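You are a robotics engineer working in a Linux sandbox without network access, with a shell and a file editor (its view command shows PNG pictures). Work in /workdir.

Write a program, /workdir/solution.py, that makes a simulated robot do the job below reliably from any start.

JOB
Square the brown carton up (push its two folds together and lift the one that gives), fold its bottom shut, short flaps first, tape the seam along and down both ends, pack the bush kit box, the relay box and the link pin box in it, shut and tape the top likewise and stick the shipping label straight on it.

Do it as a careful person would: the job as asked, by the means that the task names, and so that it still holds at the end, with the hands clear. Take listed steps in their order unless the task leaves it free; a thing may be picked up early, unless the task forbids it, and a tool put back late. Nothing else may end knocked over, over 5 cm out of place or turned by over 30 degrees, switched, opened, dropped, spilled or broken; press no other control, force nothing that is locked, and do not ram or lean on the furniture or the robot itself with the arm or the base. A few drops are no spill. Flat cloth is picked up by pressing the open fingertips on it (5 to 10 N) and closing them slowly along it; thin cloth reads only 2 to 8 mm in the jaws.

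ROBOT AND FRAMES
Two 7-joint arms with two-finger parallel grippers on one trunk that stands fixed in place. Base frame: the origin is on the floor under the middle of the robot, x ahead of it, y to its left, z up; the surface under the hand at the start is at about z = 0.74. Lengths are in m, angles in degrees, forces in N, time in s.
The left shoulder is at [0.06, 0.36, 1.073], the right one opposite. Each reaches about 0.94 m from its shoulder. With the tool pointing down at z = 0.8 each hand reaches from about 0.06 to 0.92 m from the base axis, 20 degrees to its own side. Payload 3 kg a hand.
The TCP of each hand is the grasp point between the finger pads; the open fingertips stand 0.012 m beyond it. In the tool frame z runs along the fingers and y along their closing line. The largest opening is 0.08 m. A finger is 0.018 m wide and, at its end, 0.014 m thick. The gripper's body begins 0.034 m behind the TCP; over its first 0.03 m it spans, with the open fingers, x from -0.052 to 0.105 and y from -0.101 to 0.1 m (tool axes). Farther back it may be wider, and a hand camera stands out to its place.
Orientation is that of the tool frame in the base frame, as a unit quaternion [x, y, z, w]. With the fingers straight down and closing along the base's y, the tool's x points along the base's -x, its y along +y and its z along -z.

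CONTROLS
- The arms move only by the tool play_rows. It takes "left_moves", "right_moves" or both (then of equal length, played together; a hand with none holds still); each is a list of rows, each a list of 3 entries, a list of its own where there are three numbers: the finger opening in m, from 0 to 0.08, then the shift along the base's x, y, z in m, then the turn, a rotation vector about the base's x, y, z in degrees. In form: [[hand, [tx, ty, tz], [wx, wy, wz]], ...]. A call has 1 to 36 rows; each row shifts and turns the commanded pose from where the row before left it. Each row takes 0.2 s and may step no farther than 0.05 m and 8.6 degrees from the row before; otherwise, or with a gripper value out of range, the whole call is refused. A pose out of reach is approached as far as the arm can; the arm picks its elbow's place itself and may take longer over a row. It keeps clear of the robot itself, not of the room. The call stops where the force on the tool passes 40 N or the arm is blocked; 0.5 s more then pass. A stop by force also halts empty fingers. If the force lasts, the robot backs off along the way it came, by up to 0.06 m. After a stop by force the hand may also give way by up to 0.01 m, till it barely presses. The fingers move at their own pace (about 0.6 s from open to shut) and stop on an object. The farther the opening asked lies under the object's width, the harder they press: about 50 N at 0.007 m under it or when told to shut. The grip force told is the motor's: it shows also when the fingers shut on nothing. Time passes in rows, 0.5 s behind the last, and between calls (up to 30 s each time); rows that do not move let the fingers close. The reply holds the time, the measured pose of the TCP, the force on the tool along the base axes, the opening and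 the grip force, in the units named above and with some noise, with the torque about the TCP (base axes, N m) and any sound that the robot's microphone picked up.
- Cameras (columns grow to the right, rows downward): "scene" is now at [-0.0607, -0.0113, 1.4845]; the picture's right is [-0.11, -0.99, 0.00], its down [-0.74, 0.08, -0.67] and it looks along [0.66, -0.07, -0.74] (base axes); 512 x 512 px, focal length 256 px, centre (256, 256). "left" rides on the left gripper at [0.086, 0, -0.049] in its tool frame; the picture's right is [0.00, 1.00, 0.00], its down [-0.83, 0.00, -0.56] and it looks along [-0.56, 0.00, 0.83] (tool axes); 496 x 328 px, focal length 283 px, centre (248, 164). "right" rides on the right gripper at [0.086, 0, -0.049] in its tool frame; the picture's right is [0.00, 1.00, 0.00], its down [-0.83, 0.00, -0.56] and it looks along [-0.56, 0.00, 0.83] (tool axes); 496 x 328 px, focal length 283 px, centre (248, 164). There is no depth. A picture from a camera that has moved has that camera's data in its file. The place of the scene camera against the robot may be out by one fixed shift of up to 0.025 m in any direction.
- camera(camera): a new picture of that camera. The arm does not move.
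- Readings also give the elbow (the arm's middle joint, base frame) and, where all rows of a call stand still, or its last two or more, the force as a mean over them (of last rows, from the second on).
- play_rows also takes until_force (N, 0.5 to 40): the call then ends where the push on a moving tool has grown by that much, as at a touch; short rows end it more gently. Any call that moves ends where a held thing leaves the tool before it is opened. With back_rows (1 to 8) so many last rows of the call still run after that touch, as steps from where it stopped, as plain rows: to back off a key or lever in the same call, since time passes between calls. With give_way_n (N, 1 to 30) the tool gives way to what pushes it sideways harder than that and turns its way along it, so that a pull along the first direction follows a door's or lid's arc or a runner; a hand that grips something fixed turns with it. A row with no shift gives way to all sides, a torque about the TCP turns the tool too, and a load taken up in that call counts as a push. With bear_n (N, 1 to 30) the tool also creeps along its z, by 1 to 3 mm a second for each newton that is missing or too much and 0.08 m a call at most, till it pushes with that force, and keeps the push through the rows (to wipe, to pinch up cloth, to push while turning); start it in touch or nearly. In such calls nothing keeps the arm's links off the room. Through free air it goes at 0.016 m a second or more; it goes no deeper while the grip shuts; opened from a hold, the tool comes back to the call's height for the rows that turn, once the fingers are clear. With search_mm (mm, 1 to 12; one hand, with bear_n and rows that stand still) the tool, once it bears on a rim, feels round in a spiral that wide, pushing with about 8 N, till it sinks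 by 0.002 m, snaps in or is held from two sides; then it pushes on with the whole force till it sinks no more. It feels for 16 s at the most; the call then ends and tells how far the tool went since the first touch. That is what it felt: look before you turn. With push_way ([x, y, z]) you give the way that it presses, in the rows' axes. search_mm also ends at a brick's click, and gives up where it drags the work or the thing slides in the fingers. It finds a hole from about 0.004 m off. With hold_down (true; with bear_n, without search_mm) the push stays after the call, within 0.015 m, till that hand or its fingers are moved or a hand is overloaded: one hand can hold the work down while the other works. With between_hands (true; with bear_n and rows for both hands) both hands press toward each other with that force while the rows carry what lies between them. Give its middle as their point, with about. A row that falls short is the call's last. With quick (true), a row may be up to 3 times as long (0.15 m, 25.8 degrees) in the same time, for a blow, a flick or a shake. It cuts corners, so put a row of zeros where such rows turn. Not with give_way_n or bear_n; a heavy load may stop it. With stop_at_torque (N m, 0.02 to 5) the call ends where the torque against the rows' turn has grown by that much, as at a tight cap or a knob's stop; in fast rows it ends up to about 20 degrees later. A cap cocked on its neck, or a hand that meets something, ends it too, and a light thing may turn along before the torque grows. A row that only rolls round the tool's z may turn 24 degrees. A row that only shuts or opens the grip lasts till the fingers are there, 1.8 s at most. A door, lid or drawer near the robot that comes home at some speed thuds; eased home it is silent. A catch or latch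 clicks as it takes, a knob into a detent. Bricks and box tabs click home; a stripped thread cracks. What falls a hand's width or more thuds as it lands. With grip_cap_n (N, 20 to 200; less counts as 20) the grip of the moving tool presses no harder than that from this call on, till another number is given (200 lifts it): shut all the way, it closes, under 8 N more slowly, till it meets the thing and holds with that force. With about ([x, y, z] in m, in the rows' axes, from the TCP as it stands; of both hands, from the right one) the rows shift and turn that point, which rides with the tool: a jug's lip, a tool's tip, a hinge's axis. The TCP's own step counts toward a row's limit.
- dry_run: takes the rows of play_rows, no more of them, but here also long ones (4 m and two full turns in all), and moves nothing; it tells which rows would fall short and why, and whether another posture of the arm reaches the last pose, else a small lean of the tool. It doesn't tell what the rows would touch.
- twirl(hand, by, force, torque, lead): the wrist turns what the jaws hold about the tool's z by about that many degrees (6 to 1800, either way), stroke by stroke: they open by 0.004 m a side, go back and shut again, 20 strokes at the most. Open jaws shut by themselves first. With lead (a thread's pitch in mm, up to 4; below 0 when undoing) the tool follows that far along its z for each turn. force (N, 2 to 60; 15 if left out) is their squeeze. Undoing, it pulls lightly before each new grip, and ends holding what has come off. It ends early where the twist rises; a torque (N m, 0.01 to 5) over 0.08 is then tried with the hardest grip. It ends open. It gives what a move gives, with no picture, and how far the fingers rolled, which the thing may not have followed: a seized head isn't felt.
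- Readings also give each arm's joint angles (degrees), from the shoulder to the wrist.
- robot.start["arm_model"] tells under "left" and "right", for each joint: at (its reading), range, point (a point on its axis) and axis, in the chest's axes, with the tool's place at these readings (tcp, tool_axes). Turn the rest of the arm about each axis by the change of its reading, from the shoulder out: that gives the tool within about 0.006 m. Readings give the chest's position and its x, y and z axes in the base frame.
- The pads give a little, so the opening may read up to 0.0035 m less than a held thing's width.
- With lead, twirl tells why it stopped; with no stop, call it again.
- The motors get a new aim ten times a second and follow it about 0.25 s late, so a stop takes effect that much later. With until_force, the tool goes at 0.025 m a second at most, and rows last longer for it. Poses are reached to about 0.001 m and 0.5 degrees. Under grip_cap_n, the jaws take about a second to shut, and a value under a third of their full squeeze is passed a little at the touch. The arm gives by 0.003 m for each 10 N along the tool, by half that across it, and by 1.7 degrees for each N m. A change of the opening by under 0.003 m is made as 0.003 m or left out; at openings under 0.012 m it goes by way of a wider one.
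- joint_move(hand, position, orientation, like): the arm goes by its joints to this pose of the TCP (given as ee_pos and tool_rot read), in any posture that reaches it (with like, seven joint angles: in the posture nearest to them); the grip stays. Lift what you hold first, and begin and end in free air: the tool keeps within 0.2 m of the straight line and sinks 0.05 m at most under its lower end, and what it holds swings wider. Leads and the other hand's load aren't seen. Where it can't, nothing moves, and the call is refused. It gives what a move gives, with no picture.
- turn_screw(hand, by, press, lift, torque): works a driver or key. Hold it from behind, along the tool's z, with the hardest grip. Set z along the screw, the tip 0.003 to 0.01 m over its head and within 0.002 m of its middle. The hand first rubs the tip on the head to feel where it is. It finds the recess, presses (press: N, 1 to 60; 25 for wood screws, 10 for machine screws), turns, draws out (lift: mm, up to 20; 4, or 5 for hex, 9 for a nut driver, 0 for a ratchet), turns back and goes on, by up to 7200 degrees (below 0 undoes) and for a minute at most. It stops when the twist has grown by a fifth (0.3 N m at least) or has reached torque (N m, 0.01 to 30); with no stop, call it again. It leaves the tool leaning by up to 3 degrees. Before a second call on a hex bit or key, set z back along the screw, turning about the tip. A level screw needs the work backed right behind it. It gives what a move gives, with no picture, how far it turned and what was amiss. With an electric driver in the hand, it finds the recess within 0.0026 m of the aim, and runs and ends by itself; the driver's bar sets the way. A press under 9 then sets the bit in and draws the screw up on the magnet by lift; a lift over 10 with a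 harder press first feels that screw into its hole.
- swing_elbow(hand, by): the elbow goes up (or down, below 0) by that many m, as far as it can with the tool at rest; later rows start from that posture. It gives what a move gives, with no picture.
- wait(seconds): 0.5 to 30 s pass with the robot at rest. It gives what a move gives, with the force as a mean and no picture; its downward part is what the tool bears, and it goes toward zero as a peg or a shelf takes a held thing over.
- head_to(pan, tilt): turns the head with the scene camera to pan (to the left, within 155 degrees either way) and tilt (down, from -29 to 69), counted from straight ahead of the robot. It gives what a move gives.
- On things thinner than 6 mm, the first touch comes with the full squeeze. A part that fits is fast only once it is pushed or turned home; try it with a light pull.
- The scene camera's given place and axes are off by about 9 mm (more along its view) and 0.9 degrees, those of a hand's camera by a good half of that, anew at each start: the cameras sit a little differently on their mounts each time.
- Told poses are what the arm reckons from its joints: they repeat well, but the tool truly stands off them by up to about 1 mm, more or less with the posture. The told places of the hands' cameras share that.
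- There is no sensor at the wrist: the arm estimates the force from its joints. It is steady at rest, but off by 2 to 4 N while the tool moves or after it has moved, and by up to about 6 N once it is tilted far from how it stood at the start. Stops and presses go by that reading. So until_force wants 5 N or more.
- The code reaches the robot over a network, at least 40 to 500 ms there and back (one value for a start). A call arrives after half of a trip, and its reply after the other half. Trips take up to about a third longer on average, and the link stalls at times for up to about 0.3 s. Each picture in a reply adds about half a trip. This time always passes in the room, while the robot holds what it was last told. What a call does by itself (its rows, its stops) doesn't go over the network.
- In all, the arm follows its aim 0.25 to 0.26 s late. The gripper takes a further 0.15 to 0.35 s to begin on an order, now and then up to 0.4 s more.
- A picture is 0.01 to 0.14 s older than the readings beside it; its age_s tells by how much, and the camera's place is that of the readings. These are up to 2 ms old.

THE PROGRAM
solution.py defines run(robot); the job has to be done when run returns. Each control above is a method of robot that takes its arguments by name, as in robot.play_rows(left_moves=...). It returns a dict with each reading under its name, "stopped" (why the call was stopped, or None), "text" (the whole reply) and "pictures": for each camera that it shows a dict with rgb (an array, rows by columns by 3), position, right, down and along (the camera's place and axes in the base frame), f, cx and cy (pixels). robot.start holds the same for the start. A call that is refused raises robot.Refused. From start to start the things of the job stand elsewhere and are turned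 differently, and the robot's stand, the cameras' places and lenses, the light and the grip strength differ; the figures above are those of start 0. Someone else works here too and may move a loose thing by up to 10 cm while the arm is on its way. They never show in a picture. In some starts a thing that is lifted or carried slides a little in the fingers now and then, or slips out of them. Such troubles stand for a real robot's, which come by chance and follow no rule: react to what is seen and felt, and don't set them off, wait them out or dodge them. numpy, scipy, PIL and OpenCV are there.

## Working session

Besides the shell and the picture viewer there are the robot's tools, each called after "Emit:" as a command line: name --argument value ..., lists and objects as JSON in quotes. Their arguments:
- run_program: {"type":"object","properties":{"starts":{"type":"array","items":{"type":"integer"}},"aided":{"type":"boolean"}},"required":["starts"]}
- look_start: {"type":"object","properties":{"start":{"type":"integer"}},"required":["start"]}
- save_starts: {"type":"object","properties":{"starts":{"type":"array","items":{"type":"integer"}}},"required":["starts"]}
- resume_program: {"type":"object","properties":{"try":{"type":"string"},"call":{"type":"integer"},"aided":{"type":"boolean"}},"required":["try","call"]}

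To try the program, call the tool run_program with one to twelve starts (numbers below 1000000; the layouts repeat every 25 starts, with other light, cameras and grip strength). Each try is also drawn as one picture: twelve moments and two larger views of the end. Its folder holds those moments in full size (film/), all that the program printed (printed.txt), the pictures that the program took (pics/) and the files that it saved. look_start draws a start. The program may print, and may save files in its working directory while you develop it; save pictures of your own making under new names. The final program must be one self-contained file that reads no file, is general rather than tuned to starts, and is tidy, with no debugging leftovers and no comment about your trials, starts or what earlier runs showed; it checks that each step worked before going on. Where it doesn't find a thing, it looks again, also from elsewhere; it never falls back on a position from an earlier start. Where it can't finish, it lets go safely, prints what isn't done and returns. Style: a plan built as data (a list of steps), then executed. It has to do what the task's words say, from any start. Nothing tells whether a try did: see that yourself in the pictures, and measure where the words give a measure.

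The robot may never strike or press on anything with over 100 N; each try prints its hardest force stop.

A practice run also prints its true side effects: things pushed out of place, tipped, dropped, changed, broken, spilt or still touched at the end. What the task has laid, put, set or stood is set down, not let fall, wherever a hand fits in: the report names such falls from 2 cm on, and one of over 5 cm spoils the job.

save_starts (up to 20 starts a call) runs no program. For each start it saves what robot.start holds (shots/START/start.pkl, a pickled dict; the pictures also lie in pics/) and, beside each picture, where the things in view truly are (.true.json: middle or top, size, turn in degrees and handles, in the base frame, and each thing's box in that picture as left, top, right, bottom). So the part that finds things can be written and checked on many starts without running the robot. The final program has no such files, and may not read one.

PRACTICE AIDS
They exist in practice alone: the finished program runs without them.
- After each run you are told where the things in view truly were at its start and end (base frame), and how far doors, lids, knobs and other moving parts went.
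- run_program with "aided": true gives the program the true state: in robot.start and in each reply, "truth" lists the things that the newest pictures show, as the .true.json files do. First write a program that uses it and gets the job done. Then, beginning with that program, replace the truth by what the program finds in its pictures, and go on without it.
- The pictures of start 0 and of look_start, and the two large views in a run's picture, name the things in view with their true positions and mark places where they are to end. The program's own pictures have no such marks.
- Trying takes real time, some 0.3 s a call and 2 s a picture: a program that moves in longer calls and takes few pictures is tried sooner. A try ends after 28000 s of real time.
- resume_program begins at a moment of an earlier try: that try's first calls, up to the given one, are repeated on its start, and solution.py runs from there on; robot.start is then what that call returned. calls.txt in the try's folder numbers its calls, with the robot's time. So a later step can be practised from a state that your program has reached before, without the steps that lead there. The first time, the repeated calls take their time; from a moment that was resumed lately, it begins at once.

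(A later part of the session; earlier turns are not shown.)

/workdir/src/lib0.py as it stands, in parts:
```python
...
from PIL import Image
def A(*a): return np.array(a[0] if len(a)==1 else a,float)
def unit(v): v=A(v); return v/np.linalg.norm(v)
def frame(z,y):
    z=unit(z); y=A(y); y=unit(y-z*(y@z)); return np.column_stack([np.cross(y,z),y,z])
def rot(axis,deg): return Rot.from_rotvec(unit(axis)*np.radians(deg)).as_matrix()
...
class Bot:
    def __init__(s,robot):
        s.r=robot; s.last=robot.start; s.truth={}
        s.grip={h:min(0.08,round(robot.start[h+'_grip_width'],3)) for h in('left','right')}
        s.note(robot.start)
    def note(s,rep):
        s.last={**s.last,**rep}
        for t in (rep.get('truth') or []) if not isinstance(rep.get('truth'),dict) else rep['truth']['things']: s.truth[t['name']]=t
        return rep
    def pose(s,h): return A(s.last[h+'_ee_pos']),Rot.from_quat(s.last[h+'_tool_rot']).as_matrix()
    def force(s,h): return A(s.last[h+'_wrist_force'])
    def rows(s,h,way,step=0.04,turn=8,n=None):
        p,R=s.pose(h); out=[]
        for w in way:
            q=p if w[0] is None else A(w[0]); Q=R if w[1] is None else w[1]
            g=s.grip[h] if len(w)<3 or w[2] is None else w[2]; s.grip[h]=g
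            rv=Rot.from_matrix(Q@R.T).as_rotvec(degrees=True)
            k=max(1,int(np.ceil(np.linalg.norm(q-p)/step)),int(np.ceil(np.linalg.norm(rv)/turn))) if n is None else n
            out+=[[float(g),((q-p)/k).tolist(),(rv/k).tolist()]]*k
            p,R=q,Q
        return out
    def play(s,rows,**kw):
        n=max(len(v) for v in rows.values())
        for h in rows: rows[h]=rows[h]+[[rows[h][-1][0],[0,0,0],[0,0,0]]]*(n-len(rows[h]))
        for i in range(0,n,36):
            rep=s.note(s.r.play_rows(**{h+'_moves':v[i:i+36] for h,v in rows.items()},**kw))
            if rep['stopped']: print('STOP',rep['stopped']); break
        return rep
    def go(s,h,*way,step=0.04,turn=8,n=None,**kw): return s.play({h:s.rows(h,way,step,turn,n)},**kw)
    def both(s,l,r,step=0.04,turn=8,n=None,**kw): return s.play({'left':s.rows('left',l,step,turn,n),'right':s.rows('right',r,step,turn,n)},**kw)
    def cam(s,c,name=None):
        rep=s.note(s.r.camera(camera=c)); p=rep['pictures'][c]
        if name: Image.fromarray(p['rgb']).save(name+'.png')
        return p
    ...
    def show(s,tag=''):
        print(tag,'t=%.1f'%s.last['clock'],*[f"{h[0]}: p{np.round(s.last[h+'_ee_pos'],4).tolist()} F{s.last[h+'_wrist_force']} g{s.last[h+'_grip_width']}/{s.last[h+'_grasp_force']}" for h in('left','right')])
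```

Emit:
run_program --starts '[0]' --aided true

```text
start 0: the program ran to its end; ended at 17 s after 16 calls; force stops 0; side effects: none; picture: runs/003_start0/film.png
truly, at the start (base frame, m): bush kit box middle [0.807, -0.333, 0.758], turned 5.0 degrees; brown carton inside top [0.671, 0.071, 0.818], turned -97.0 degrees; relay box middle [0.65, 0.245, 0.758], turned -128.0 degrees; link pin box middle [0.824, 0.265, 0.755], turned -10.0 degrees; shipping label middle [0.933, -0.275, 0.815], turned -71.0 degrees; brown carton back bottom flap middle [0.609, -0.072, 0.751], turned to 0.0 degrees (shut 90.0, open 0.0); brown carton back wall middle [0.697, -0.083, 0.751], turned to 178.0 degrees (shut 90.0, open 0.0); brown carton left bottom flap middle [0.635, 0.111, 0.748], turned to 0.0 degrees (shut 90.0, open 0.0); brown carton back top flap middle [0.785, -0.094, 0.751], turned to 0.0 degrees (shut 90.0, open 0.0); brown carton front bottom flap middle [0.627, 0.076, 0.742], turned to 0.0 degrees (shut 90.0, open 0.0); brown carton left wall middle [0.719, 0.101, 0.748], turned to 2.0 degrees (shut 90.0, open 0.0); brown carton left top flap middle [0.804, 0.09, 0.748], turned to 0.0 degrees (shut 90.0, open 0.0); brown carton front top flap middle [0.803, 0.055, 0.742], turned to 0.0 degrees (shut 90.0, open 0.0); label feeder middle [0.958, -0.266, 0.777], turned -71.0 degrees; red tape gun middle [0.818, 0.395, 0.769], turned -4.0 degrees
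truly, at the end (base frame, m): brown carton middle [0.715, 0.066, 0.742], turned -97.0 degrees; bush kit box middle [0.807, -0.333, 0.758], turned 5.0 degrees; brown carton inside top [0.671, 0.071, 0.818], turned -97.0 degrees; relay box middle [0.65, 0.245, 0.758], turned -128.0 degrees; link pin box middle [0.824, 0.265, 0.755], turned -10.0 degrees; shipping label middle [0.933, -0.275, 0.815], turned -71.0 degrees; red tape gun middle [0.818, 0.395, 0.769], turned -4.0 degrees; label feeder middle [0.958, -0.266, 0.777], turned -71.0 degrees; brown carton right top flap middle [0.777, -0.128, 0.744], turned to -0.0 degrees (shut 90.0, open 0.0); brown carton back top flap middle [0.785, -0.094, 0.751], turned to 0.0 degrees (shut 90.0, open 0.0); brown carton back wall middle [0.697, -0.083, 0.751], turned to 178.0 degrees (shut 90.0, open 0.0); brown carton back bottom flap middle [0.609, -0.072, 0.751], turned to 0.0 degrees (shut 90.0, open 0.0); brown carton left top flap middle [0.804, 0.09, 0.748], turned to 0.0 degrees (shut 90.0, open 0.0); brown carton left wall middle [0.719, 0.101, 0.748], turned to 2.0 degrees (shut 90.0, open 0.0)
truly, parts that move: brown carton back bottom flap turns from 90 (shut) to 0 (open) degrees: 0 at the start, 0 to 0 on the way, 0 at the end; brown carton back wall turns from 90 (shut) to 0 (open) degrees: 178 at the start, 178 to 178 on the way, 178 at the end; brown carton left bottom flap turns from 90 (shut) to 0 (open) degrees: 0 at the start, 0 to 0 on the way, 0 at the end; brown carton back top flap turns from 90 (shut) to 0 (open) degrees: 0 at the start, 0 to 0 on the way, 0 at the end; brown carton front bottom flap turns from 90 (shut) to 0 (open) degrees: 0 at the start, 0 to 0 on the way, 0 at the end; brown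 carton left wall turns from 90 (shut) to 0 (open) degrees: 2 at the start, 2 to 2 on the way, 2 at the end; brown carton left top flap turns from 90 (shut) to 0 (open) degrees: 0 at the start, 0 to 0 on the way, 0 at the end; brown carton front top flap turns from 90 (shut) to 0 (open) degrees: 0 at the start, 0 to 0 on the way, 0 at the end
<class 'list'> ['Refused', 'start']
clock: 2.4
left_ee_pos: [0.5619, 0.2209, 1.0673]
left_tool_rot: [0.0, 1.0, 0.0, 0.0]
left_wrist_force: [-0.5, 0.3, -0.5]
left_ft_torque: [-0.13, -0.04, -0.05]
left_grip_width: 0.0799
left_grasp_force: 0.0
left_joint angles: [10.9, -4.3, 4.5, 124.2, 0.4, 60.1, 15.2]
left_elbow: [0.1159, 0.343, 1.3939]
right_ee_pos: [0.842, -0.043, 1.0314]
right_tool_rot: [-0.053, 0.99, 0.008, 0.133]
right_wrist_force: [-1.3, 1.6, -3.0]
right_ft_torque: [-0.14, -0.19, -0.26]
right_grip_width: 0.0799
right_grasp_force: 0.0
right_joint angles: [21.7, 63.0, 4.3, 29.5, -8.6, 73.0, 18.5]
right_elbow: [0.354, -0.236, 1.143]
right hand out of reach, approached as far as the arm can: row 8 (row 8: the arm is stretched; short by 0.039 m and 2.0 degrees)
right joints allow a turn about the tool's z of: [100.0, -230.0]
chest position: [0.0002, 0.0001, 1.073]
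chest axes: [[1.0, 0.0001, -0.0001], [-0.0001, 1.0, 0.0], [0.0001, 0.0, 1.0]]
head pan, tilt: [-6.3, 48.1]
dict_keys(['stopped', 'text', 'clock', 'left_ee_pos', 'left_tool_rot', 'left_wrist_force', 'left_ft_torque', 'left_grip_width', 'left_grasp_force', 'left_joint angles', 'left_elbow', 'right_ee_pos', 'right_tool_rot', 'right_wrist_force', 'right_ft_torque', 'right_grip_width', 'right_grasp_force', 'right_joint angles', 'right_elbow', 'right hand out of reach, approached as far as the arm can', "right joints allow a turn about the tool's z of", 'chest position', 'chest axes', 'head pan, tilt', 'truth', 'pictures']) dict_keys([])
 t=17.0 l: p[0.8387, 0.4932, 0.9225] F[-2.2, -1.5, -1.1] g0.0799/0.0 r: p[0.8625, -0.3713, 0.9168] F[-0.8, 1.9, -3.3] g0.0799/0.0
```

```bash
cd /workdir; ls runs/003_start0 runs/003_start0/*/; cat runs/003_start0/calls.txt | cut -c1-200| head -5; cat > tools/tile.py <<'E'
import sys
from PIL import Image
# tile.py out cols scale rot files...
out,cols,sc,ro=sys.argv[1],int(sys.argv[2]),float(sys.argv[3]),int(sys.argv[4])
ims=[Image.open(f).convert('RGB').rotate(ro,expand=True) for f in sys.argv[5:]]
ims=[i.resize((int(i.width*sc),int(i.height*sc)),Image.LANCZOS) for i in ims]
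W=max(i.width for i in ims);H=max(i.height for i in ims)
m=Image.new('RGB',(W*cols,H*((len(ims)+cols-1)//cols)))
for k,i in enumerate(ims): m.paste(i,((k%cols)*W,(k//cols)*H))
m.save(out)
E
cd runs/003_start0; python3 ../../tools/tile.py ../../view/a.png 2 1.7 180 board0.png board1.png board2.png feed0.png;  python3 ../../tools/tile.py ../../view/b.png 2 1.7 180 gun0.png gun1.png gun2.png feed1.png
```

```text
runs/003_start0:
board0.png
board1.png
board2.png
calls.txt
feed0.png
feed1.png
film
film.png
gun0.png
gun1.png
gun2.png
pics
printed.txt
solution.py

runs/003_start0/film/:
00_0s.png
01_0s.png
02_7s.png
03_7s.png
04_7s.png
05_7s.png
06_13s.png
07_13s.png
08_13s.png
09_13s.png
10_17s.png
11_17s.png

runs/003_start0/pics/:
000_left.json
000_left.png
000_right.json
000_right.png
000_scene.json
000_scene.png
002_right.json
002_right.png
004_right.json
004_right.png
006_right.json
006_right.png
009_right.json
009_right.png
011_right.json
011_right.png
014_left.json
014_left.png
016_left.json
016_left.png
018_left.json
018_left.png
1 2.4 s play_rows
2 2.5 s camera
3 3.5 s play_rows
4 3.6 s camera
5 4.6 s play_rows
```

View /workdir/view/a.png

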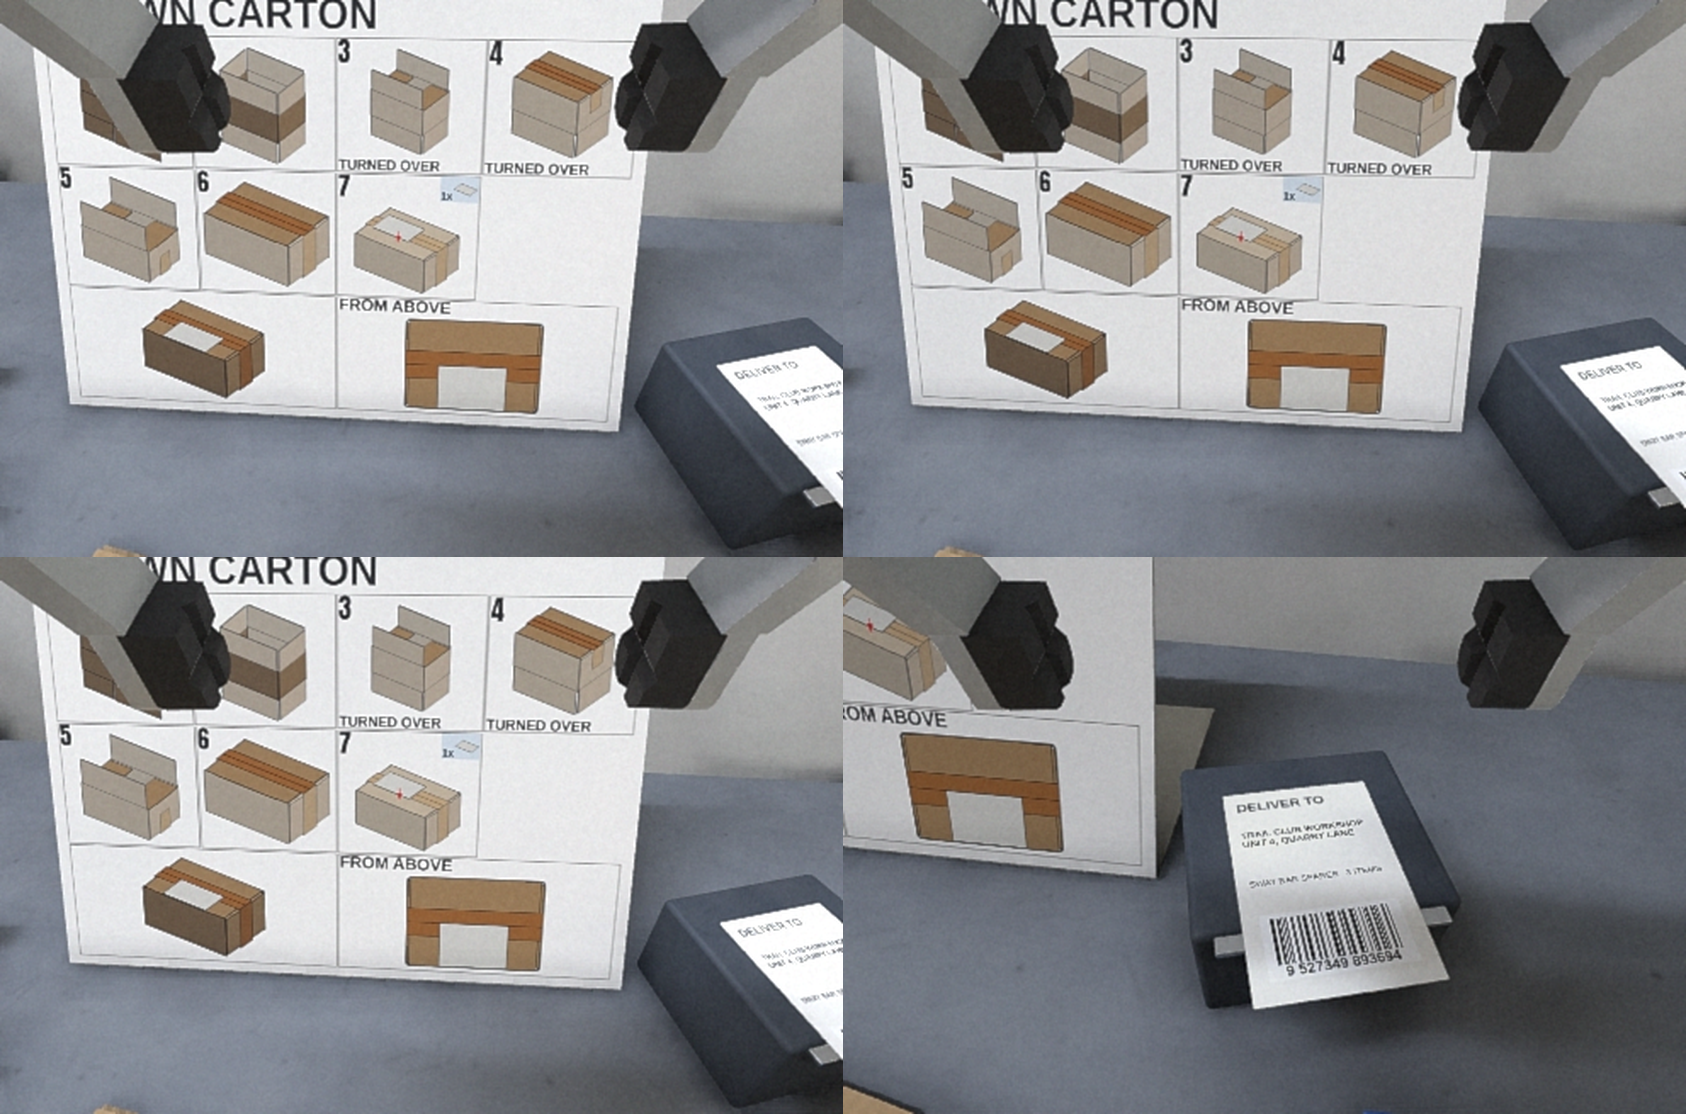

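View /workdir/view/b.png

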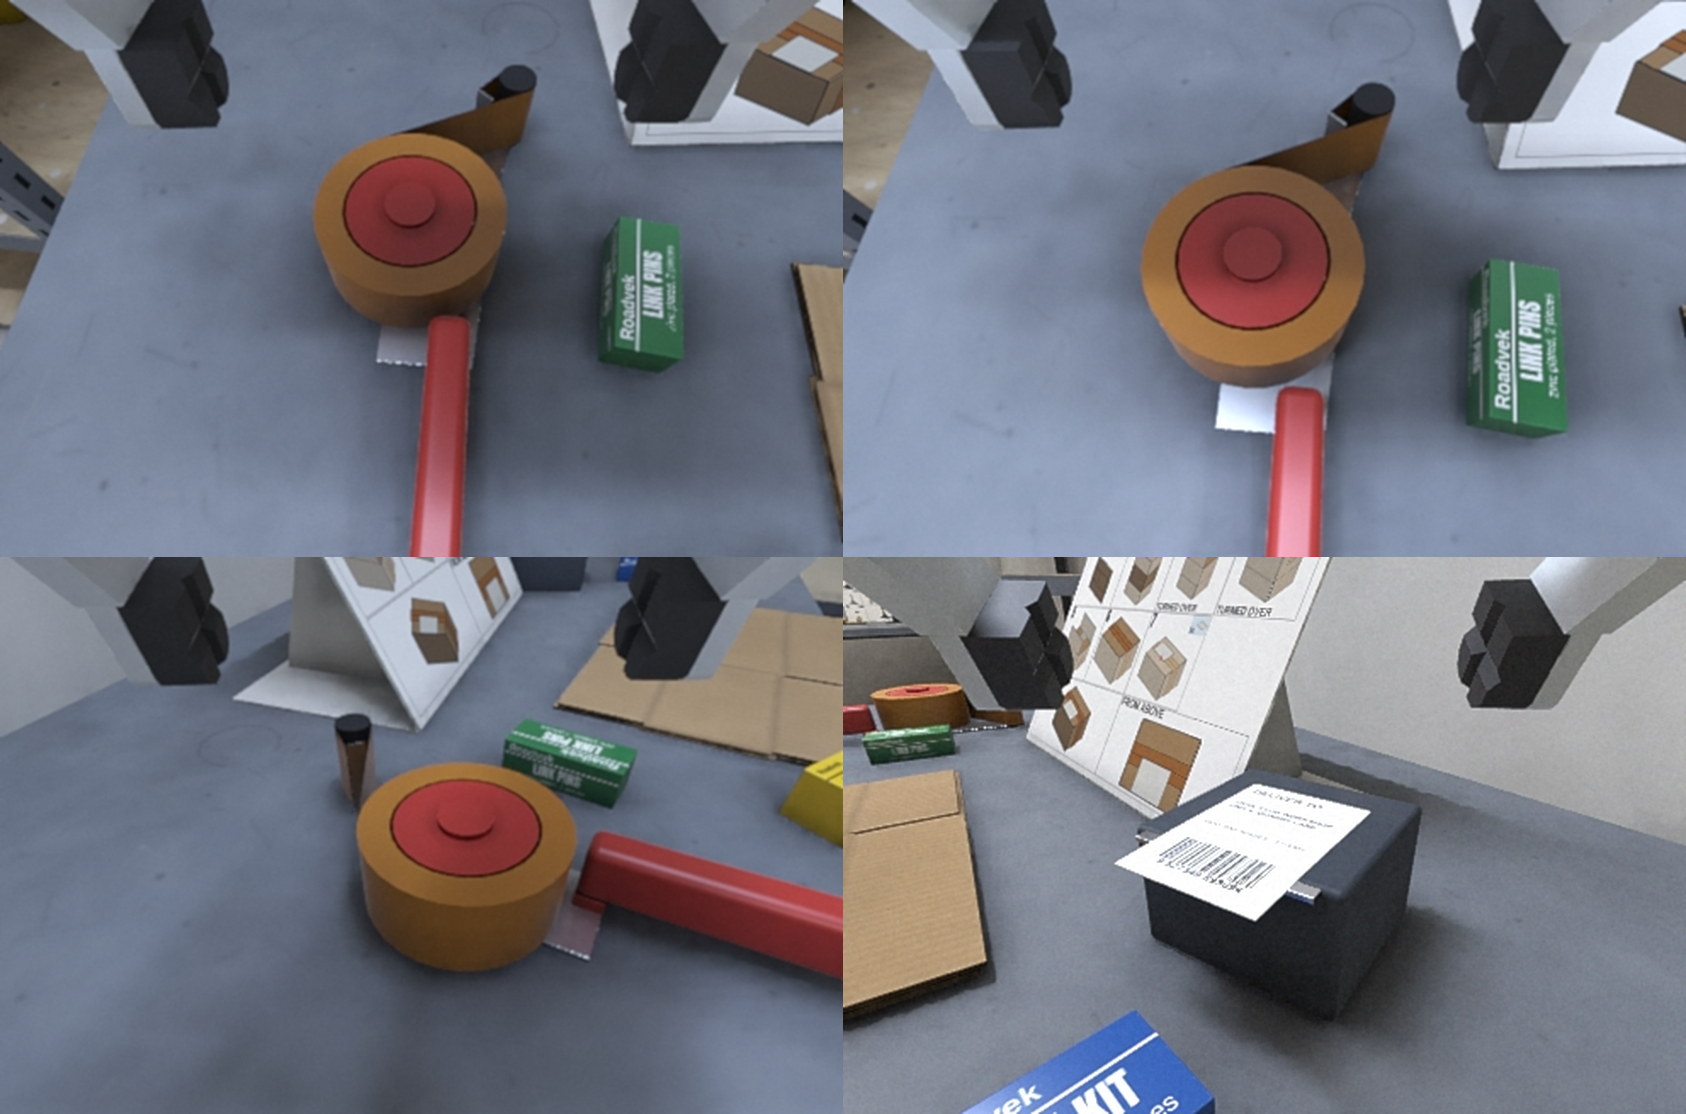

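```bash
cd /workdir; cat >> src/lib0.py <<'E'
    def tr(s,cam='scene',name=None,keys=('carton',)):
        s.truth={}; p=s.cam(cam,name)
        o=[]
        for n,t in s.truth.items():
            if any(k in n for k in keys):
                n=n.replace('brown carton','C').replace(' bottom flap','B').replace(' top flap','T')
                o.append(f"{n}={t['now']}" if 'now' in t else f"{n}@{t.get('centre',t.get('top'))},{t.get('yaw')},{t.get('tilt')}")
        print('   ','; '.join(sorted(o))); return p
Z=A(0,0,1)
E
cat > src/ex2.py <<'E'
def run(robot):
    b=Bot(robot)
    b.note(robot.head_to(pan=0,tilt=42))
    u=A(np.cos(np.radians(-97)),np.sin(np.radians(-97)),0); a=np.cross(Z,u)  # a: tube axis, away from robot
    c=A(0.715,0.066,0.74); Lf=c-0.11*u; Rf=c+0.26*u
    RL=frame(-Z,np.cross(-Z,-u))   # tool x = -u (camera outside)
    RL=rot(a,-15)@RL
    RR=frame(-Z,np.cross(-Z,-u))
    print(RL,RR)
    pl=Lf-0.022*u+Z*0.017; pr=Rf+0.022*u+Z*0.015
    b.both([(pl+Z*0.1,RL,0.04),(pl,RL)],[(pr+Z*0.1,RR,0.04),(pr,RR)]); b.show('down')
    b.tr()
    b.both([(pl+0.008*u,RL)],[(pr-0.008*u,RR)],step=0.004); b.show('near')
    for k in range(5):
        b.go('right',(pr-(0.010+0.002*k)*u,RR),step=0.002); b.show('push%d'%k)
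    b.tr()
    p0=b.pose('right')[0]
    for th in (5,10,15,20,30,40,50,60,70):
        t=np.radians(th)
        b.go('right',(p0-0.15*(1-np.cos(t))*u+Z*0.15*(np.sin(t)-0.035),RR),step=0.008); b.show('th%d'%th)
        if th in(10,30,50,70): b.tr()
    b.go('right',(b.pose('right')[0]+0.03*u+Z*0.03,RR),step=0.008); b.tr()
    b.note(robot.wait(seconds=10)); b.tr()
E
cat src/lib0.py src/ex2.py > solution.py
```

```text
(no output)
```

Emit:
run_program --starts '[0]' --aided true

```text
start 0: the program ran to its end; ended at 36 s after 27 calls; force stops 1, the hardest at 45 N; side effects: none; picture: runs/004_start0/film.png
truly, at the start (base frame, m): bush kit box middle [0.807, -0.333, 0.758], turned 5.0 degrees; brown carton inside top [0.671, 0.071, 0.818], turned -97.0 degrees; relay box middle [0.65, 0.245, 0.758], turned -128.0 degrees; link pin box middle [0.824, 0.265, 0.755], turned -10.0 degrees; shipping label middle [0.933, -0.275, 0.815], turned -71.0 degrees; brown carton back bottom flap middle [0.609, -0.072, 0.751], turned to 0.0 degrees (shut 90.0, open 0.0); brown carton back wall middle [0.697, -0.083, 0.751], turned to 178.0 degrees (shut 90.0, open 0.0); brown carton left bottom flap middle [0.635, 0.111, 0.748], turned to 0.0 degrees (shut 90.0, open 0.0); brown carton back top flap middle [0.785, -0.094, 0.751], turned to 0.0 degrees (shut 90.0, open 0.0); brown carton front bottom flap middle [0.627, 0.076, 0.742], turned to 0.0 degrees (shut 90.0, open 0.0); brown carton left wall middle [0.719, 0.101, 0.748], turned to 2.0 degrees (shut 90.0, open 0.0); brown carton left top flap middle [0.804, 0.09, 0.748], turned to 0.0 degrees (shut 90.0, open 0.0); brown carton front top flap middle [0.803, 0.055, 0.742], turned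 to 0.0 degrees (shut 90.0, open 0.0); label feeder middle [0.958, -0.266, 0.777], turned -71.0 degrees; red tape gun middle [0.818, 0.395, 0.769], turned -4.0 degrees
truly, at the end (base frame, m): bush kit box middle [0.807, -0.333, 0.758], turned 5.0 degrees; brown carton inside top [0.679, 0.114, 0.818], turned -96.0 degrees; relay box middle [0.65, 0.261, 0.758], turned -122.0 degrees; link pin box middle [0.824, 0.265, 0.755], turned -10.0 degrees; shipping label middle [0.933, -0.275, 0.815], turned -71.0 degrees; brown carton left wall middle [0.727, 0.145, 0.748], turned to 2.0 degrees (shut 90.0, open 0.0); brown carton left top flap middle [0.812, 0.136, 0.748], turned to 0.2 degrees (shut 90.0, open 0.0); brown carton left bottom flap middle [0.643, 0.153, 0.748], turned to 0.2 degrees (shut 90.0, open 0.0); brown carton front top flap middle [0.812, 0.101, 0.742], turned to 0.1 degrees (shut 90.0, open 0.0); brown carton front bottom flap middle [0.635, 0.119, 0.742], turned to 0.0 degrees (shut 90.0, open 0.0); brown carton back wall middle [0.708, -0.039, 0.751], turned to 178.0 degrees (shut 90.0, open 0.0); brown carton back bottom flap middle [0.62, -0.03, 0.751], turned to 0.3 degrees (shut 90.0, open 0.0); brown carton back top flap middle [0.797, -0.049, 0.751], turned to 0.4 degrees (shut 90.0, open 0.0); red tape gun middle [0.818, 0.395, 0.769], turned -4.0 degrees; label feeder middle [0.958, -0.266, 0.777], turned -71.0 degrees; carton leaflet middle [1.053, 0.04, 0.873], turned -87.0 degrees
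truly, parts that move: brown carton back bottom flap turns from 90 (shut) to 0 (open) degrees: 0 at the start, 0 to 0.3 on the way, 0.3 at the end; brown carton back wall turns from 90 (shut) to 0 (open) degrees: 178 at the start, 178 to 178 on the way, 178 at the end; brown carton left bottom flap turns from 90 (shut) to 0 (open) degrees: 0 at the start, 0 to 0.2 on the way, 0.2 at the end; brown carton back top flap turns from 90 (shut) to 0 (open) degrees: 0 at the start, 0 to 0.4 on the way, 0.4 at the end; brown carton front bottom flap turns from 90 (shut) to 0 (open) degrees: 0 at the start, 0 to 0 on the way, 0 at the end; brown carton left wall turns from 90 (shut) to 0 (open) degrees: 2 at the start, 2 to 2 on the way, 2 at the end; brown carton left top flap turns from 90 (shut) to 0 (open) degrees: 0 at the start, 0 to 0.2 on the way, 0.2 at the end; brown carton front top flap turns from 90 (shut) to 0 (open) degrees: 0 at the start, 0 to 0.1 on the way, 0.1 at the end
: p[0.6823, -0.1958, 0.7623] F[-0.7, -2.2, -2.9] g0.0399/0.0
th10 t=13.1 l: p[0.7303, 0.1897, 0.7581] F[-0.5, 3.0, 1.1] g0.0399/0.1 r: p[0.6839, -0.1949, 0.776] F[-0.9, -3.9, -2.4] g0.0399/0.7
    C back wall=178.0; C backB=0.0; C backT=0.0; C frontB=0.0; C frontT=0.0; C inside@[0.672, 0.081, 0.825],-97.0,None; C left wall=2.0; C leftB=0.0; C leftT=0.0; carton leaflet@[1.053, 0.04, 0.873],-87.0,0
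th15 t=14.5 l: p[0.7307, 0.1901, 0.7583] F[-0.5, 3.6, 1.6] g0.0403/0.5 r: p[0.6841, -0.1922, 0.7891] F[-1.1, -5.1, -1.9] g0.0399/0.0
th20 t=15.5 l: p[0.7309, 0.1906, 0.7587] F[-0.3, 3.8, 2.0] g0.0399/0.1 r: p[0.6841, -0.1886, 0.8011] F[-1.5, -5.9, -1.7] g0.0399/0.1
th30 t=16.9 l: p[0.7314, 0.1923, 0.76] F[-0.4, 6.1, 4.3] g0.0399/0.3 r: p[0.6863, -0.1789, 0.8259] F[-1.1, -10.1, -1.0] g0.0399/0.1
    C back wall=178.0; C backB=0.0; C backT=0.0; C frontB=0.0; C frontT=0.0; C inside@[0.675, 0.103, 0.838],-97.0,None; C left wall=2.0; C leftB=0.0; C leftT=0.0; carton leaflet@[1.053, 0.04, 0.873],-87.0,0
th40 t=18.5 l: p[0.7323, 0.1947, 0.7617] F[-0.6, 11.0, 7.3] g0.0399/0.5 r: p[0.6877, -0.1654, 0.8467] F[-2.9, -16.6, 1.0] g0.0399/0.0
th50 t=20.0 l: p[0.734, 0.1993, 0.7648] F[0.2, 19.2, 11.6] g0.0403/0.4 r: p[0.6906, -0.1496, 0.8664] F[-3.5, -28.0, 7.2] g0.0399/0.0
    C back wall=178.0; C backB=0.0; C backT=0.0; C frontB=0.0; C frontT=0.0; C inside@[0.679, 0.132, 0.848],-97.0,None; C left wall=2.0; C leftB=0.0; C leftT=0.0; C rightB=-0.0
STOP stopped in row 4 (right hand): the force on the tool passed its limit at 45 N (the readings are from after the stop); the commanded pose is now the measured one
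th60 t=21.6 l: p[0.735, 0.2033, 0.7654] F[-1.0, 0.0, -1.2] g0.0399/0.0 r: p[0.6942, -0.1347, 0.878] F[0.3, 0.1, -0.6] g0.0399/0.1
th70 t=23.2 l: p[0.7363, 0.2046, 0.7668] F[-1.1, -0.7, -1.6] g0.0399/0.0 r: p[0.6954, -0.0997, 0.8904] F[-0.5, 1.9, -0.5] g0.0399/0.0
    C back wall=178.0; C backB=0.3; C backT=0.4; C frontB=0.0; C frontT=0.1; C inside@[0.679, 0.114, 0.818],-96.0,None; C left wall=2.0; C leftB=0.2; C leftT=0.2; carton leaflet@[1.053, 0.04, 0.873],-87.0,0
    C back wall=178.0; C backB=0.3; C backT=0.4; C frontB=0.0; C frontT=0.1; C inside@[0.679, 0.114, 0.818],-96.0,None; C left wall=2.0; C leftB=0.2; C leftT=0.2; carton leaflet@[1.053, 0.04, 0.873],-87.0,0
    C back wall=178.0; C backB=0.3; C backT=0.4; C frontB=0.0; C frontT=0.1; C inside@[0.679, 0.114, 0.818],-96.0,None; C left wall=2.0; C leftB=0.2; C leftT=0.2; carton leaflet@[1.053, 0.04, 0.873],-87.0,0
```

```bash
cd /workdir; cut -c1-220 runs/004_start0/printed.txt | sed -n 6,18p; python3 -c "
from PIL import Image; print(Image.open('runs/004_start0/film.png').size, Image.open('runs/004_start0/film/'+sorted(__import__('os').listdir('runs/004_start0/film'))[0]).size)"
```

```text
down t=5.1 l: p[0.7306, 0.1978, 0.7566] F[-1.1, -0.9, -1.1] g0.0399/0.0 r: p[0.6803, -0.2137, 0.755] F[-0.6, -0.2, -1.0] g0.0399/0.0
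    C back wall=178.0; C backB=0.0; C backT=0.0; C frontB=0.0; C frontT=0.0; C inside@[0.671, 0.071, 0.818],-97.0,None; C left wall=2.0; C leftB=0.0; C leftT=0.0; carton leaflet@[1.053, 0.04, 0.873],-87.0,0
near t=6.5 l: p[0.7303, 0.1889, 0.7573] F[-0.6, 0.2, -1.0] g0.0399/0.1 r: p[0.6816, -0.2057, 0.7553] F[-1.3, -0.2, -1.3] g0.0399/0.1
push0 t=7.4 l: p[0.7302, 0.1886, 0.757] F[-0.6, 0.3, -0.9] g0.0399/0.0 r: p[0.6817, -0.2046, 0.7552] F[-0.7, -0.1, -2.7] g0.0399/0.0
push1 t=8.4 l: p[0.7303, 0.1887, 0.7571] F[-0.6, 0.3, -0.9] g0.0399/0.1 r: p[0.6821, -0.2017, 0.7546] F[-1.1, -0.1, -1.9] g0.0399/0.0
push2 t=9.2 l: p[0.7302, 0.1886, 0.7571] F[-0.6, 0.3, -1.0] g0.0399/0.1 r: p[0.6821, -0.1996, 0.7549] F[-1.3, -0.6, -1.5] g0.0399/0.2
push3 t=10.0 l: p[0.7303, 0.1889, 0.7573] F[-0.6, 0.8, -0.6] g0.0399/0.0 r: p[0.6829, -0.1991, 0.7547] F[-1.2, -1.8, -1.8] g0.0399/0.1
push4 t=11.1 l: p[0.7304, 0.1893, 0.7579] F[-0.4, 2.0, 0.5] g0.0399/0.1 r: p[0.6832, -0.1967, 0.7552] F[-2.0, -4.0, -1.4] g0.0399/0.1
    C back wall=178.0; C backB=0.0; C backT=0.0; C frontB=0.0; C frontT=0.0; C inside@[0.671, 0.076, 0.818],-97.0,None; C left wall=2.0; C leftB=0.0; C leftT=0.0; carton leaflet@[1.053, 0.04, 0.873],-87.0,0
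th5 t=12.1 l: p[0.7302, 0.1895, 0.758] F[-0.6, 2.5, 0.9] g0.0399/0.2 r: p[0.6823, -0.1958, 0.7623] F[-0.7, -2.2, -2.9] g0.0399/0.0
th10 t=13.1 l: p[0.7303, 0.1897, 0.7581] F[-0.5, 3.0, 1.1] g0.0399/0.1 r: p[0.6839, -0.1949, 0.776] F[-0.9, -3.9, -2.4] g0.0399/0.7
    C back wall=178.0; C backB=0.0; C backT=0.0; C frontB=0.0; C frontT=0.0; C inside@[0.672, 0.081, 0.825],-97.0,None; C left wall=2.0; C leftB=0.0; C leftT=0.0; carton leaflet@[1.053, 0.04, 0.873],-87.0,0
th15 t=14.5 l: p[0.7307, 0.1901, 0.7583] F[-0.5, 3.6, 1.6] g0.0403/0.5 r: p[0.6841, -0.1922, 0.7891] F[-1.1, -5.1, -1.9] g0.0399/0.0
(1280, 1000) (640, 400)
```

View /workdir/runs/004_start0/film.png

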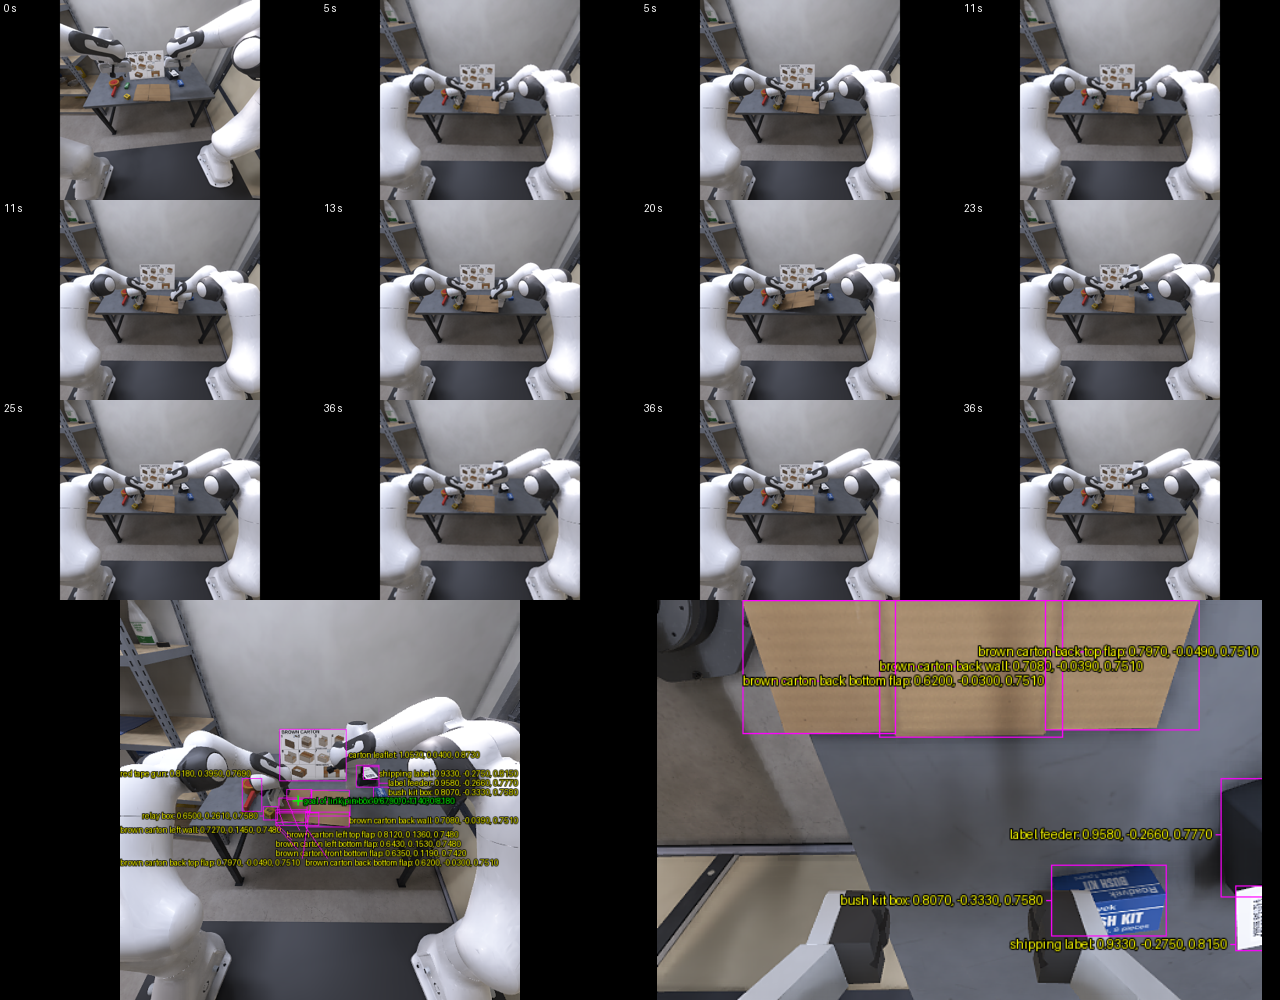

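```bash
cd /workdir; python3 - <<'E'
s=open('src/lib0.py').read()
s=s.replace("        s.note(robot.start)\n","        s.note(robot.start); s.cmd={h:s.pose(h) for h in('left','right')}\n")
s=s.replace("p,R=s.pose(h); out=[]","p,R=s.cmd[h]; out=[]")
s=s.replace("            p,R=q,Q\n        return out","            p,R=q,Q\n        s.cmd[h]=(p,R)\n        return out")
s=s.replace("            if rep['stopped']: print('STOP',rep['stopped']); break","""            far=[k for k in rep if 'out of reach' in k]
            if far: print('FAR',far[0][:5],rep[far[0]])
            snd=[l for l in rep['text'].split('\\n') if 'sound' in l or 'heard' in l]
            if snd: print('SOUND',snd)
            if rep['stopped'] or far or any(k in kw for k in('bear_n','give_way_n')):
                for h in (('left','right') if rep['stopped'] and 'limit' in rep['stopped'] else rows): s.cmd[h]=s.pose(h)
            if rep['stopped']: print('STOP',rep['stopped'][:130]); break""")
s=s.replace("""f"{h[0]}: p{np.round(s.last[h+'_ee_pos'],4).tolist()} F""","""f"{h[0]}: p{np.round(s.last[h+'_ee_pos'],4).tolist()} e{np.round((s.pose(h)[0]-s.cmd[h][0])*1000).astype(int).tolist()} F""")
open('src/lib0.py','w').write(s)
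E
cat > src/ex2.py <<'E'
def run(robot):
    b=Bot(robot)
    b.note(robot.head_to(pan=0,tilt=42))
    u=A(np.cos(np.radians(-97)),np.sin(np.radians(-97)),0); a=np.cross(Z,u)  # a: tube axis, away from robot
    c=A(0.715,0.066,0.74); Lf=c-0.11*u; Rf=c+0.26*u
    RL=frame(-Z,np.cross(-Z,-u))   # tool x = -u (camera outside)
    RR=frame(-Z,np.cross(-Z,-u))
    pl=Lf-0.018*u+Z*0.02; pr=Rf+0.018*u+Z*0.02
    b.both([(pl+Z*0.1,RL,0.04),(pl,RL)],[(pr+Z*0.1,RR,0.04),(pr,RR)]); b.show('down')
    for h in('left','right'):
        b.go(h,(b.cmd[h][0]-Z*0.015,None),step=0.002,until_force=5); b.show('touch')
    pl[2]=pr[2]=0.7535
    b.both([(pl,RL)],[(pr,RR)],step=0.004); b.show('near')
    for k in range(12):
        d=0.006+0.001*k
        b.both([(pl+d*u,RL)],[(pr-d*u,RR)],step=0.002); b.show('push%d'%k)
        if k in(5,8,11): b.tr('right',keys=('wall','inside'))
        if abs(b.force('right')@u)>32: break
    b.tr()
E
cat src/lib0.py src/ex2.py > solution.py
```

```text
(no output)
```

Emit:
run_program --starts '[0]' --aided true

```text
start 0: the program ran to its end; ended at 21 s after 21 calls; force stops 0; side effects: parcel is still touched; parcel right is still touched; parcel back is still touched; parcel left is still touched; picture: runs/005_start0/film.png
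truly, at the start (base frame, m): bush kit box middle [0.807, -0.333, 0.758], turned 5.0 degrees; brown carton inside top [0.671, 0.071, 0.818], turned -97.0 degrees; relay box middle [0.65, 0.245, 0.758], turned -128.0 degrees; link pin box middle [0.824, 0.265, 0.755], turned -10.0 degrees; shipping label middle [0.933, -0.275, 0.815], turned -71.0 degrees; brown carton back bottom flap middle [0.609, -0.072, 0.751], turned to 0.0 degrees (shut 90.0, open 0.0); brown carton back wall middle [0.697, -0.083, 0.751], turned to 178.0 degrees (shut 90.0, open 0.0); brown carton left bottom flap middle [0.635, 0.111, 0.748], turned to 0.0 degrees (shut 90.0, open 0.0); brown carton back top flap middle [0.785, -0.094, 0.751], turned to 0.0 degrees (shut 90.0, open 0.0); brown carton front bottom flap middle [0.627, 0.076, 0.742], turned to 0.0 degrees (shut 90.0, open 0.0); brown carton left wall middle [0.719, 0.101, 0.748], turned to 2.0 degrees (shut 90.0, open 0.0); brown carton left top flap middle [0.804, 0.09, 0.748], turned to 0.0 degrees (shut 90.0, open 0.0); brown carton front top flap middle [0.803, 0.055, 0.742], turned to 0.0 degrees (shut 90.0, open 0.0); label feeder middle [0.958, -0.266, 0.777], turned -71.0 degrees; red tape gun middle [0.818, 0.395, 0.769], turned -4.0 degrees
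truly, at the end (base frame, m): bush kit box middle [0.807, -0.333, 0.758], turned 5.0 degrees; brown carton inside top [0.672, 0.072, 0.818], turned -97.0 degrees; relay box middle [0.65, 0.245, 0.758], turned -128.0 degrees; link pin box middle [0.824, 0.265, 0.755], turned -10.0 degrees; shipping label middle [0.933, -0.275, 0.815], turned -71.0 degrees; brown carton left wall middle [0.72, 0.102, 0.748], turned to 2.0 degrees (shut 90.0, open 0.0); brown carton back wall middle [0.698, -0.082, 0.751], turned to 178.0 degrees (shut 90.0, open 0.0); brown carton left top flap middle [0.804, 0.092, 0.748], turned to 0.0 degrees (shut 90.0, open 0.0); brown carton left bottom flap middle [0.636, 0.112, 0.748], turned to 0.0 degrees (shut 90.0, open 0.0); brown carton back bottom flap middle [0.61, -0.071, 0.751], turned to 0.0 degrees (shut 90.0, open 0.0); brown carton front top flap middle [0.804, 0.056, 0.742], turned to 0.0 degrees (shut 90.0, open 0.0); brown carton front bottom flap middle [0.628, 0.077, 0.742], turned to 0.0 degrees (shut 90.0, open 0.0); brown carton back top flap middle [0.786, -0.093, 0.751], turned to 0.0 degrees (shut 90.0, open 0.0); red tape gun middle [0.818, 0.395, 0.769], turned -4.0 degrees; label feeder middle [0.958, -0.266, 0.777], turned -71.0 degrees; carton leaflet middle [1.053, 0.04, 0.873], turned -87.0 degrees
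truly, parts that move: brown carton back bottom flap turns from 90 (shut) to 0 (open) degrees: 0 at the start, 0 to 0 on the way, 0 at the end; brown carton back wall turns from 90 (shut) to 0 (open) degrees: 178 at the start, 178 to 178 on the way, 178 at the end; brown carton left bottom flap turns from 90 (shut) to 0 (open) degrees: 0 at the start, 0 to 0 on the way, 0 at the end; brown carton back top flap turns from 90 (shut) to 0 (open) degrees: 0 at the start, 0 to 0 on the way, 0 at the end; brown carton front bottom flap turns from 90 (shut) to 0 (open) degrees: 0 at the start, 0 to 0 on the way, 0 at the end; brown carton left wall turns from 90 (shut) to 0 (open) degrees: 2 at the start, 2 to 2 on the way, 2 at the end; brown carton left top flap turns from 90 (shut) to 0 (open) degrees: 0 at the start, 0 to 0 on the way, 0 at the end; brown carton front top flap turns from 90 (shut) to 0 (open) degrees: 0 at the start, 0 to 0 on the way, 0 at the end
 0.5] g0.0399/0.1
near t=9.8 l: p[0.7309, 0.193, 0.754] e[0, 0, 1] F[-1.1, -0.2, -0.9] g0.0399/0.1 r: p[0.6812, -0.2096, 0.7534] e[0, 0, 0] F[-1.1, 0.7, 0.3] g0.0399/0.2
push0 t=11.1 l: p[0.7297, 0.1868, 0.7537] e[0, 0, 0] F[-0.7, 0.4, -1.4] g0.0399/0.1 r: p[0.6813, -0.2041, 0.7536] e[-1, 0, 0] F[-0.8, 0.7, -0.9] g0.0399/0.1
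push1 t=11.9 l: p[0.73, 0.1858, 0.7539] e[0, 0, 0] F[-0.9, 0.7, -1.4] g0.0399/0.1 r: p[0.6812, -0.2033, 0.7535] e[-1, 0, 0] F[-0.7, 0.9, -1.4] g0.0399/0.1
push2 t=12.7 l: p[0.7298, 0.1847, 0.754] e[0, 0, 1] F[-0.9, 0.6, -1.4] g0.0399/0.0 r: p[0.6819, -0.2018, 0.7536] e[0, 0, 0] F[-0.6, 1.0, -1.6] g0.0399/0.0
push3 t=13.6 l: p[0.7299, 0.1843, 0.754] e[0, 0, 1] F[-1.0, 1.8, -1.0] g0.0399/0.2 r: p[0.6819, -0.2013, 0.7536] e[0, 0, 0] F[-0.5, -0.3, -1.5] g0.0399/0.5
push4 t=14.4 l: p[0.73, 0.1843, 0.754] e[1, 1, 1] F[-1.0, 3.2, -1.0] g0.0399/0.6 r: p[0.6819, -0.2012, 0.7537] e[0, -1, 0] F[-0.8, -1.5, -1.4] g0.0399/0.1
push5 t=15.2 l: p[0.7303, 0.1844, 0.754] e[1, 2, 1] F[-0.9, 5.1, -0.8] g0.0399/0.3 r: p[0.6818, -0.2009, 0.7537] e[-1, -2, 0] F[-1.0, -3.1, -1.2] g0.0399/0.4
    C back wall=178.0; C inside@[0.671, 0.072, 0.818],-97.0,None; C left wall=2.0
push6 t=16.2 l: p[0.7298, 0.1843, 0.754] e[1, 3, 1] F[0.1, 6.1, -1.1] g0.0399/0.2 r: p[0.6819, -0.201, 0.7536] e[-1, -3, 0] F[-1.1, -5.5, -0.9] g0.0399/0.0
push7 t=17.0 l: p[0.7306, 0.1843, 0.7538] e[2, 4, 0] F[-0.4, 7.9, -0.8] g0.0399/0.3 r: p[0.682, -0.2009, 0.7536] e[-1, -4, 0] F[-1.4, -6.7, -0.4] g0.0399/0.1
push8 t=17.8 l: p[0.7307, 0.1843, 0.7538] e[2, 5, 0] F[-0.6, 9.7, 0.8] g0.0399/0.4 r: p[0.682, -0.2009, 0.7536] e[-1, -5, 0] F[-2.1, -8.7, -0.7] g0.0399/0.0
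    C back wall=178.0; C inside@[0.671, 0.072, 0.818],-97.0,None; C left wall=2.0
push9 t=18.9 l: p[0.731, 0.1845, 0.754] e[2, 6, 1] F[0.2, 11.2, -0.9] g0.0399/0.1 r: p[0.6829, -0.2007, 0.7534] e[0, -6, 0] F[-1.6, -10.4, 0.2] g0.0399/0.0
push10 t=19.9 l: p[0.7307, 0.1846, 0.7538] e[2, 7, 0] F[0.9, 12.5, 0.3] g0.0399/0.1 r: p[0.683, -0.2007, 0.7536] e[0, -7, 0] F[-2.0, -12.5, 1.0] g0.0399/0.1
push11 t=20.7 l: p[0.7307, 0.1846, 0.7538] e[2, 8, 0] F[1.0, 14.1, 0.6] g0.0399/0.0 r: p[0.683, -0.2006, 0.7536] e[0, -8, 0] F[-2.6, -14.3, 1.4] g0.0403/0.8
    C back wall=178.0; C inside@[0.672, 0.072, 0.818],-97.0,None; C left wall=2.0
    C back wall=178.0; C backB=0.0; C backT=0.0; C frontB=0.0; C frontT=0.0; C inside@[0.672, 0.072, 0.818],-97.0,None; C left wall=2.0; C leftB=0.0; C leftT=0.0; carton leaflet@[1.053, 0.04, 0.873],-87.0,0
```

```bash
cd /workdir; python3 - <<'E'
s=open('src/lib0.py').read()
s=s.replace("def A(*a)","_f=open('log.txt','w',buffering=1)\ndef print(*a): _f.write(' '.join(str(x) for x in a)+'\\n')\ndef A(*a)",1)
open('src/lib0.py','w').write(s)
E
cat > src/ex3.py <<'E'
def run(robot):
    b=Bot(robot)
    u=A(np.cos(np.radians(-97)),np.sin(np.radians(-97)),0); a=np.cross(Z,u)
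    pl,pr=b.cmd['left'][0],b.cmd['right'][0]
    for k in range(1,8):
        d=0.002*k
        b.both([(pl+d*u,None)],[(pr-d*u,None)],step=0.002); b.show('push%d'%k)
        b.tr('right',keys=('wall','inside'))
        if abs(b.force('right')@u)>31: break
    for k in range(1,8):
        b.go('right',(b.cmd['right'][0]+Z*0.003,None),step=0.002); b.show('lift%d'%k)
        b.tr('right',keys=('wall','inside'))
E
cat src/lib0.py src/ex3.py > solution.py; cat > tools/L <<'E'
#!/bin/bash
d=$(ls -d /workdir/runs/*/ | tail -1); echo $d; cut -c1-${W:-230} $d/log.txt | tail -${1:-60}
E
chmod +x tools/L
```

```text
(no output)
```

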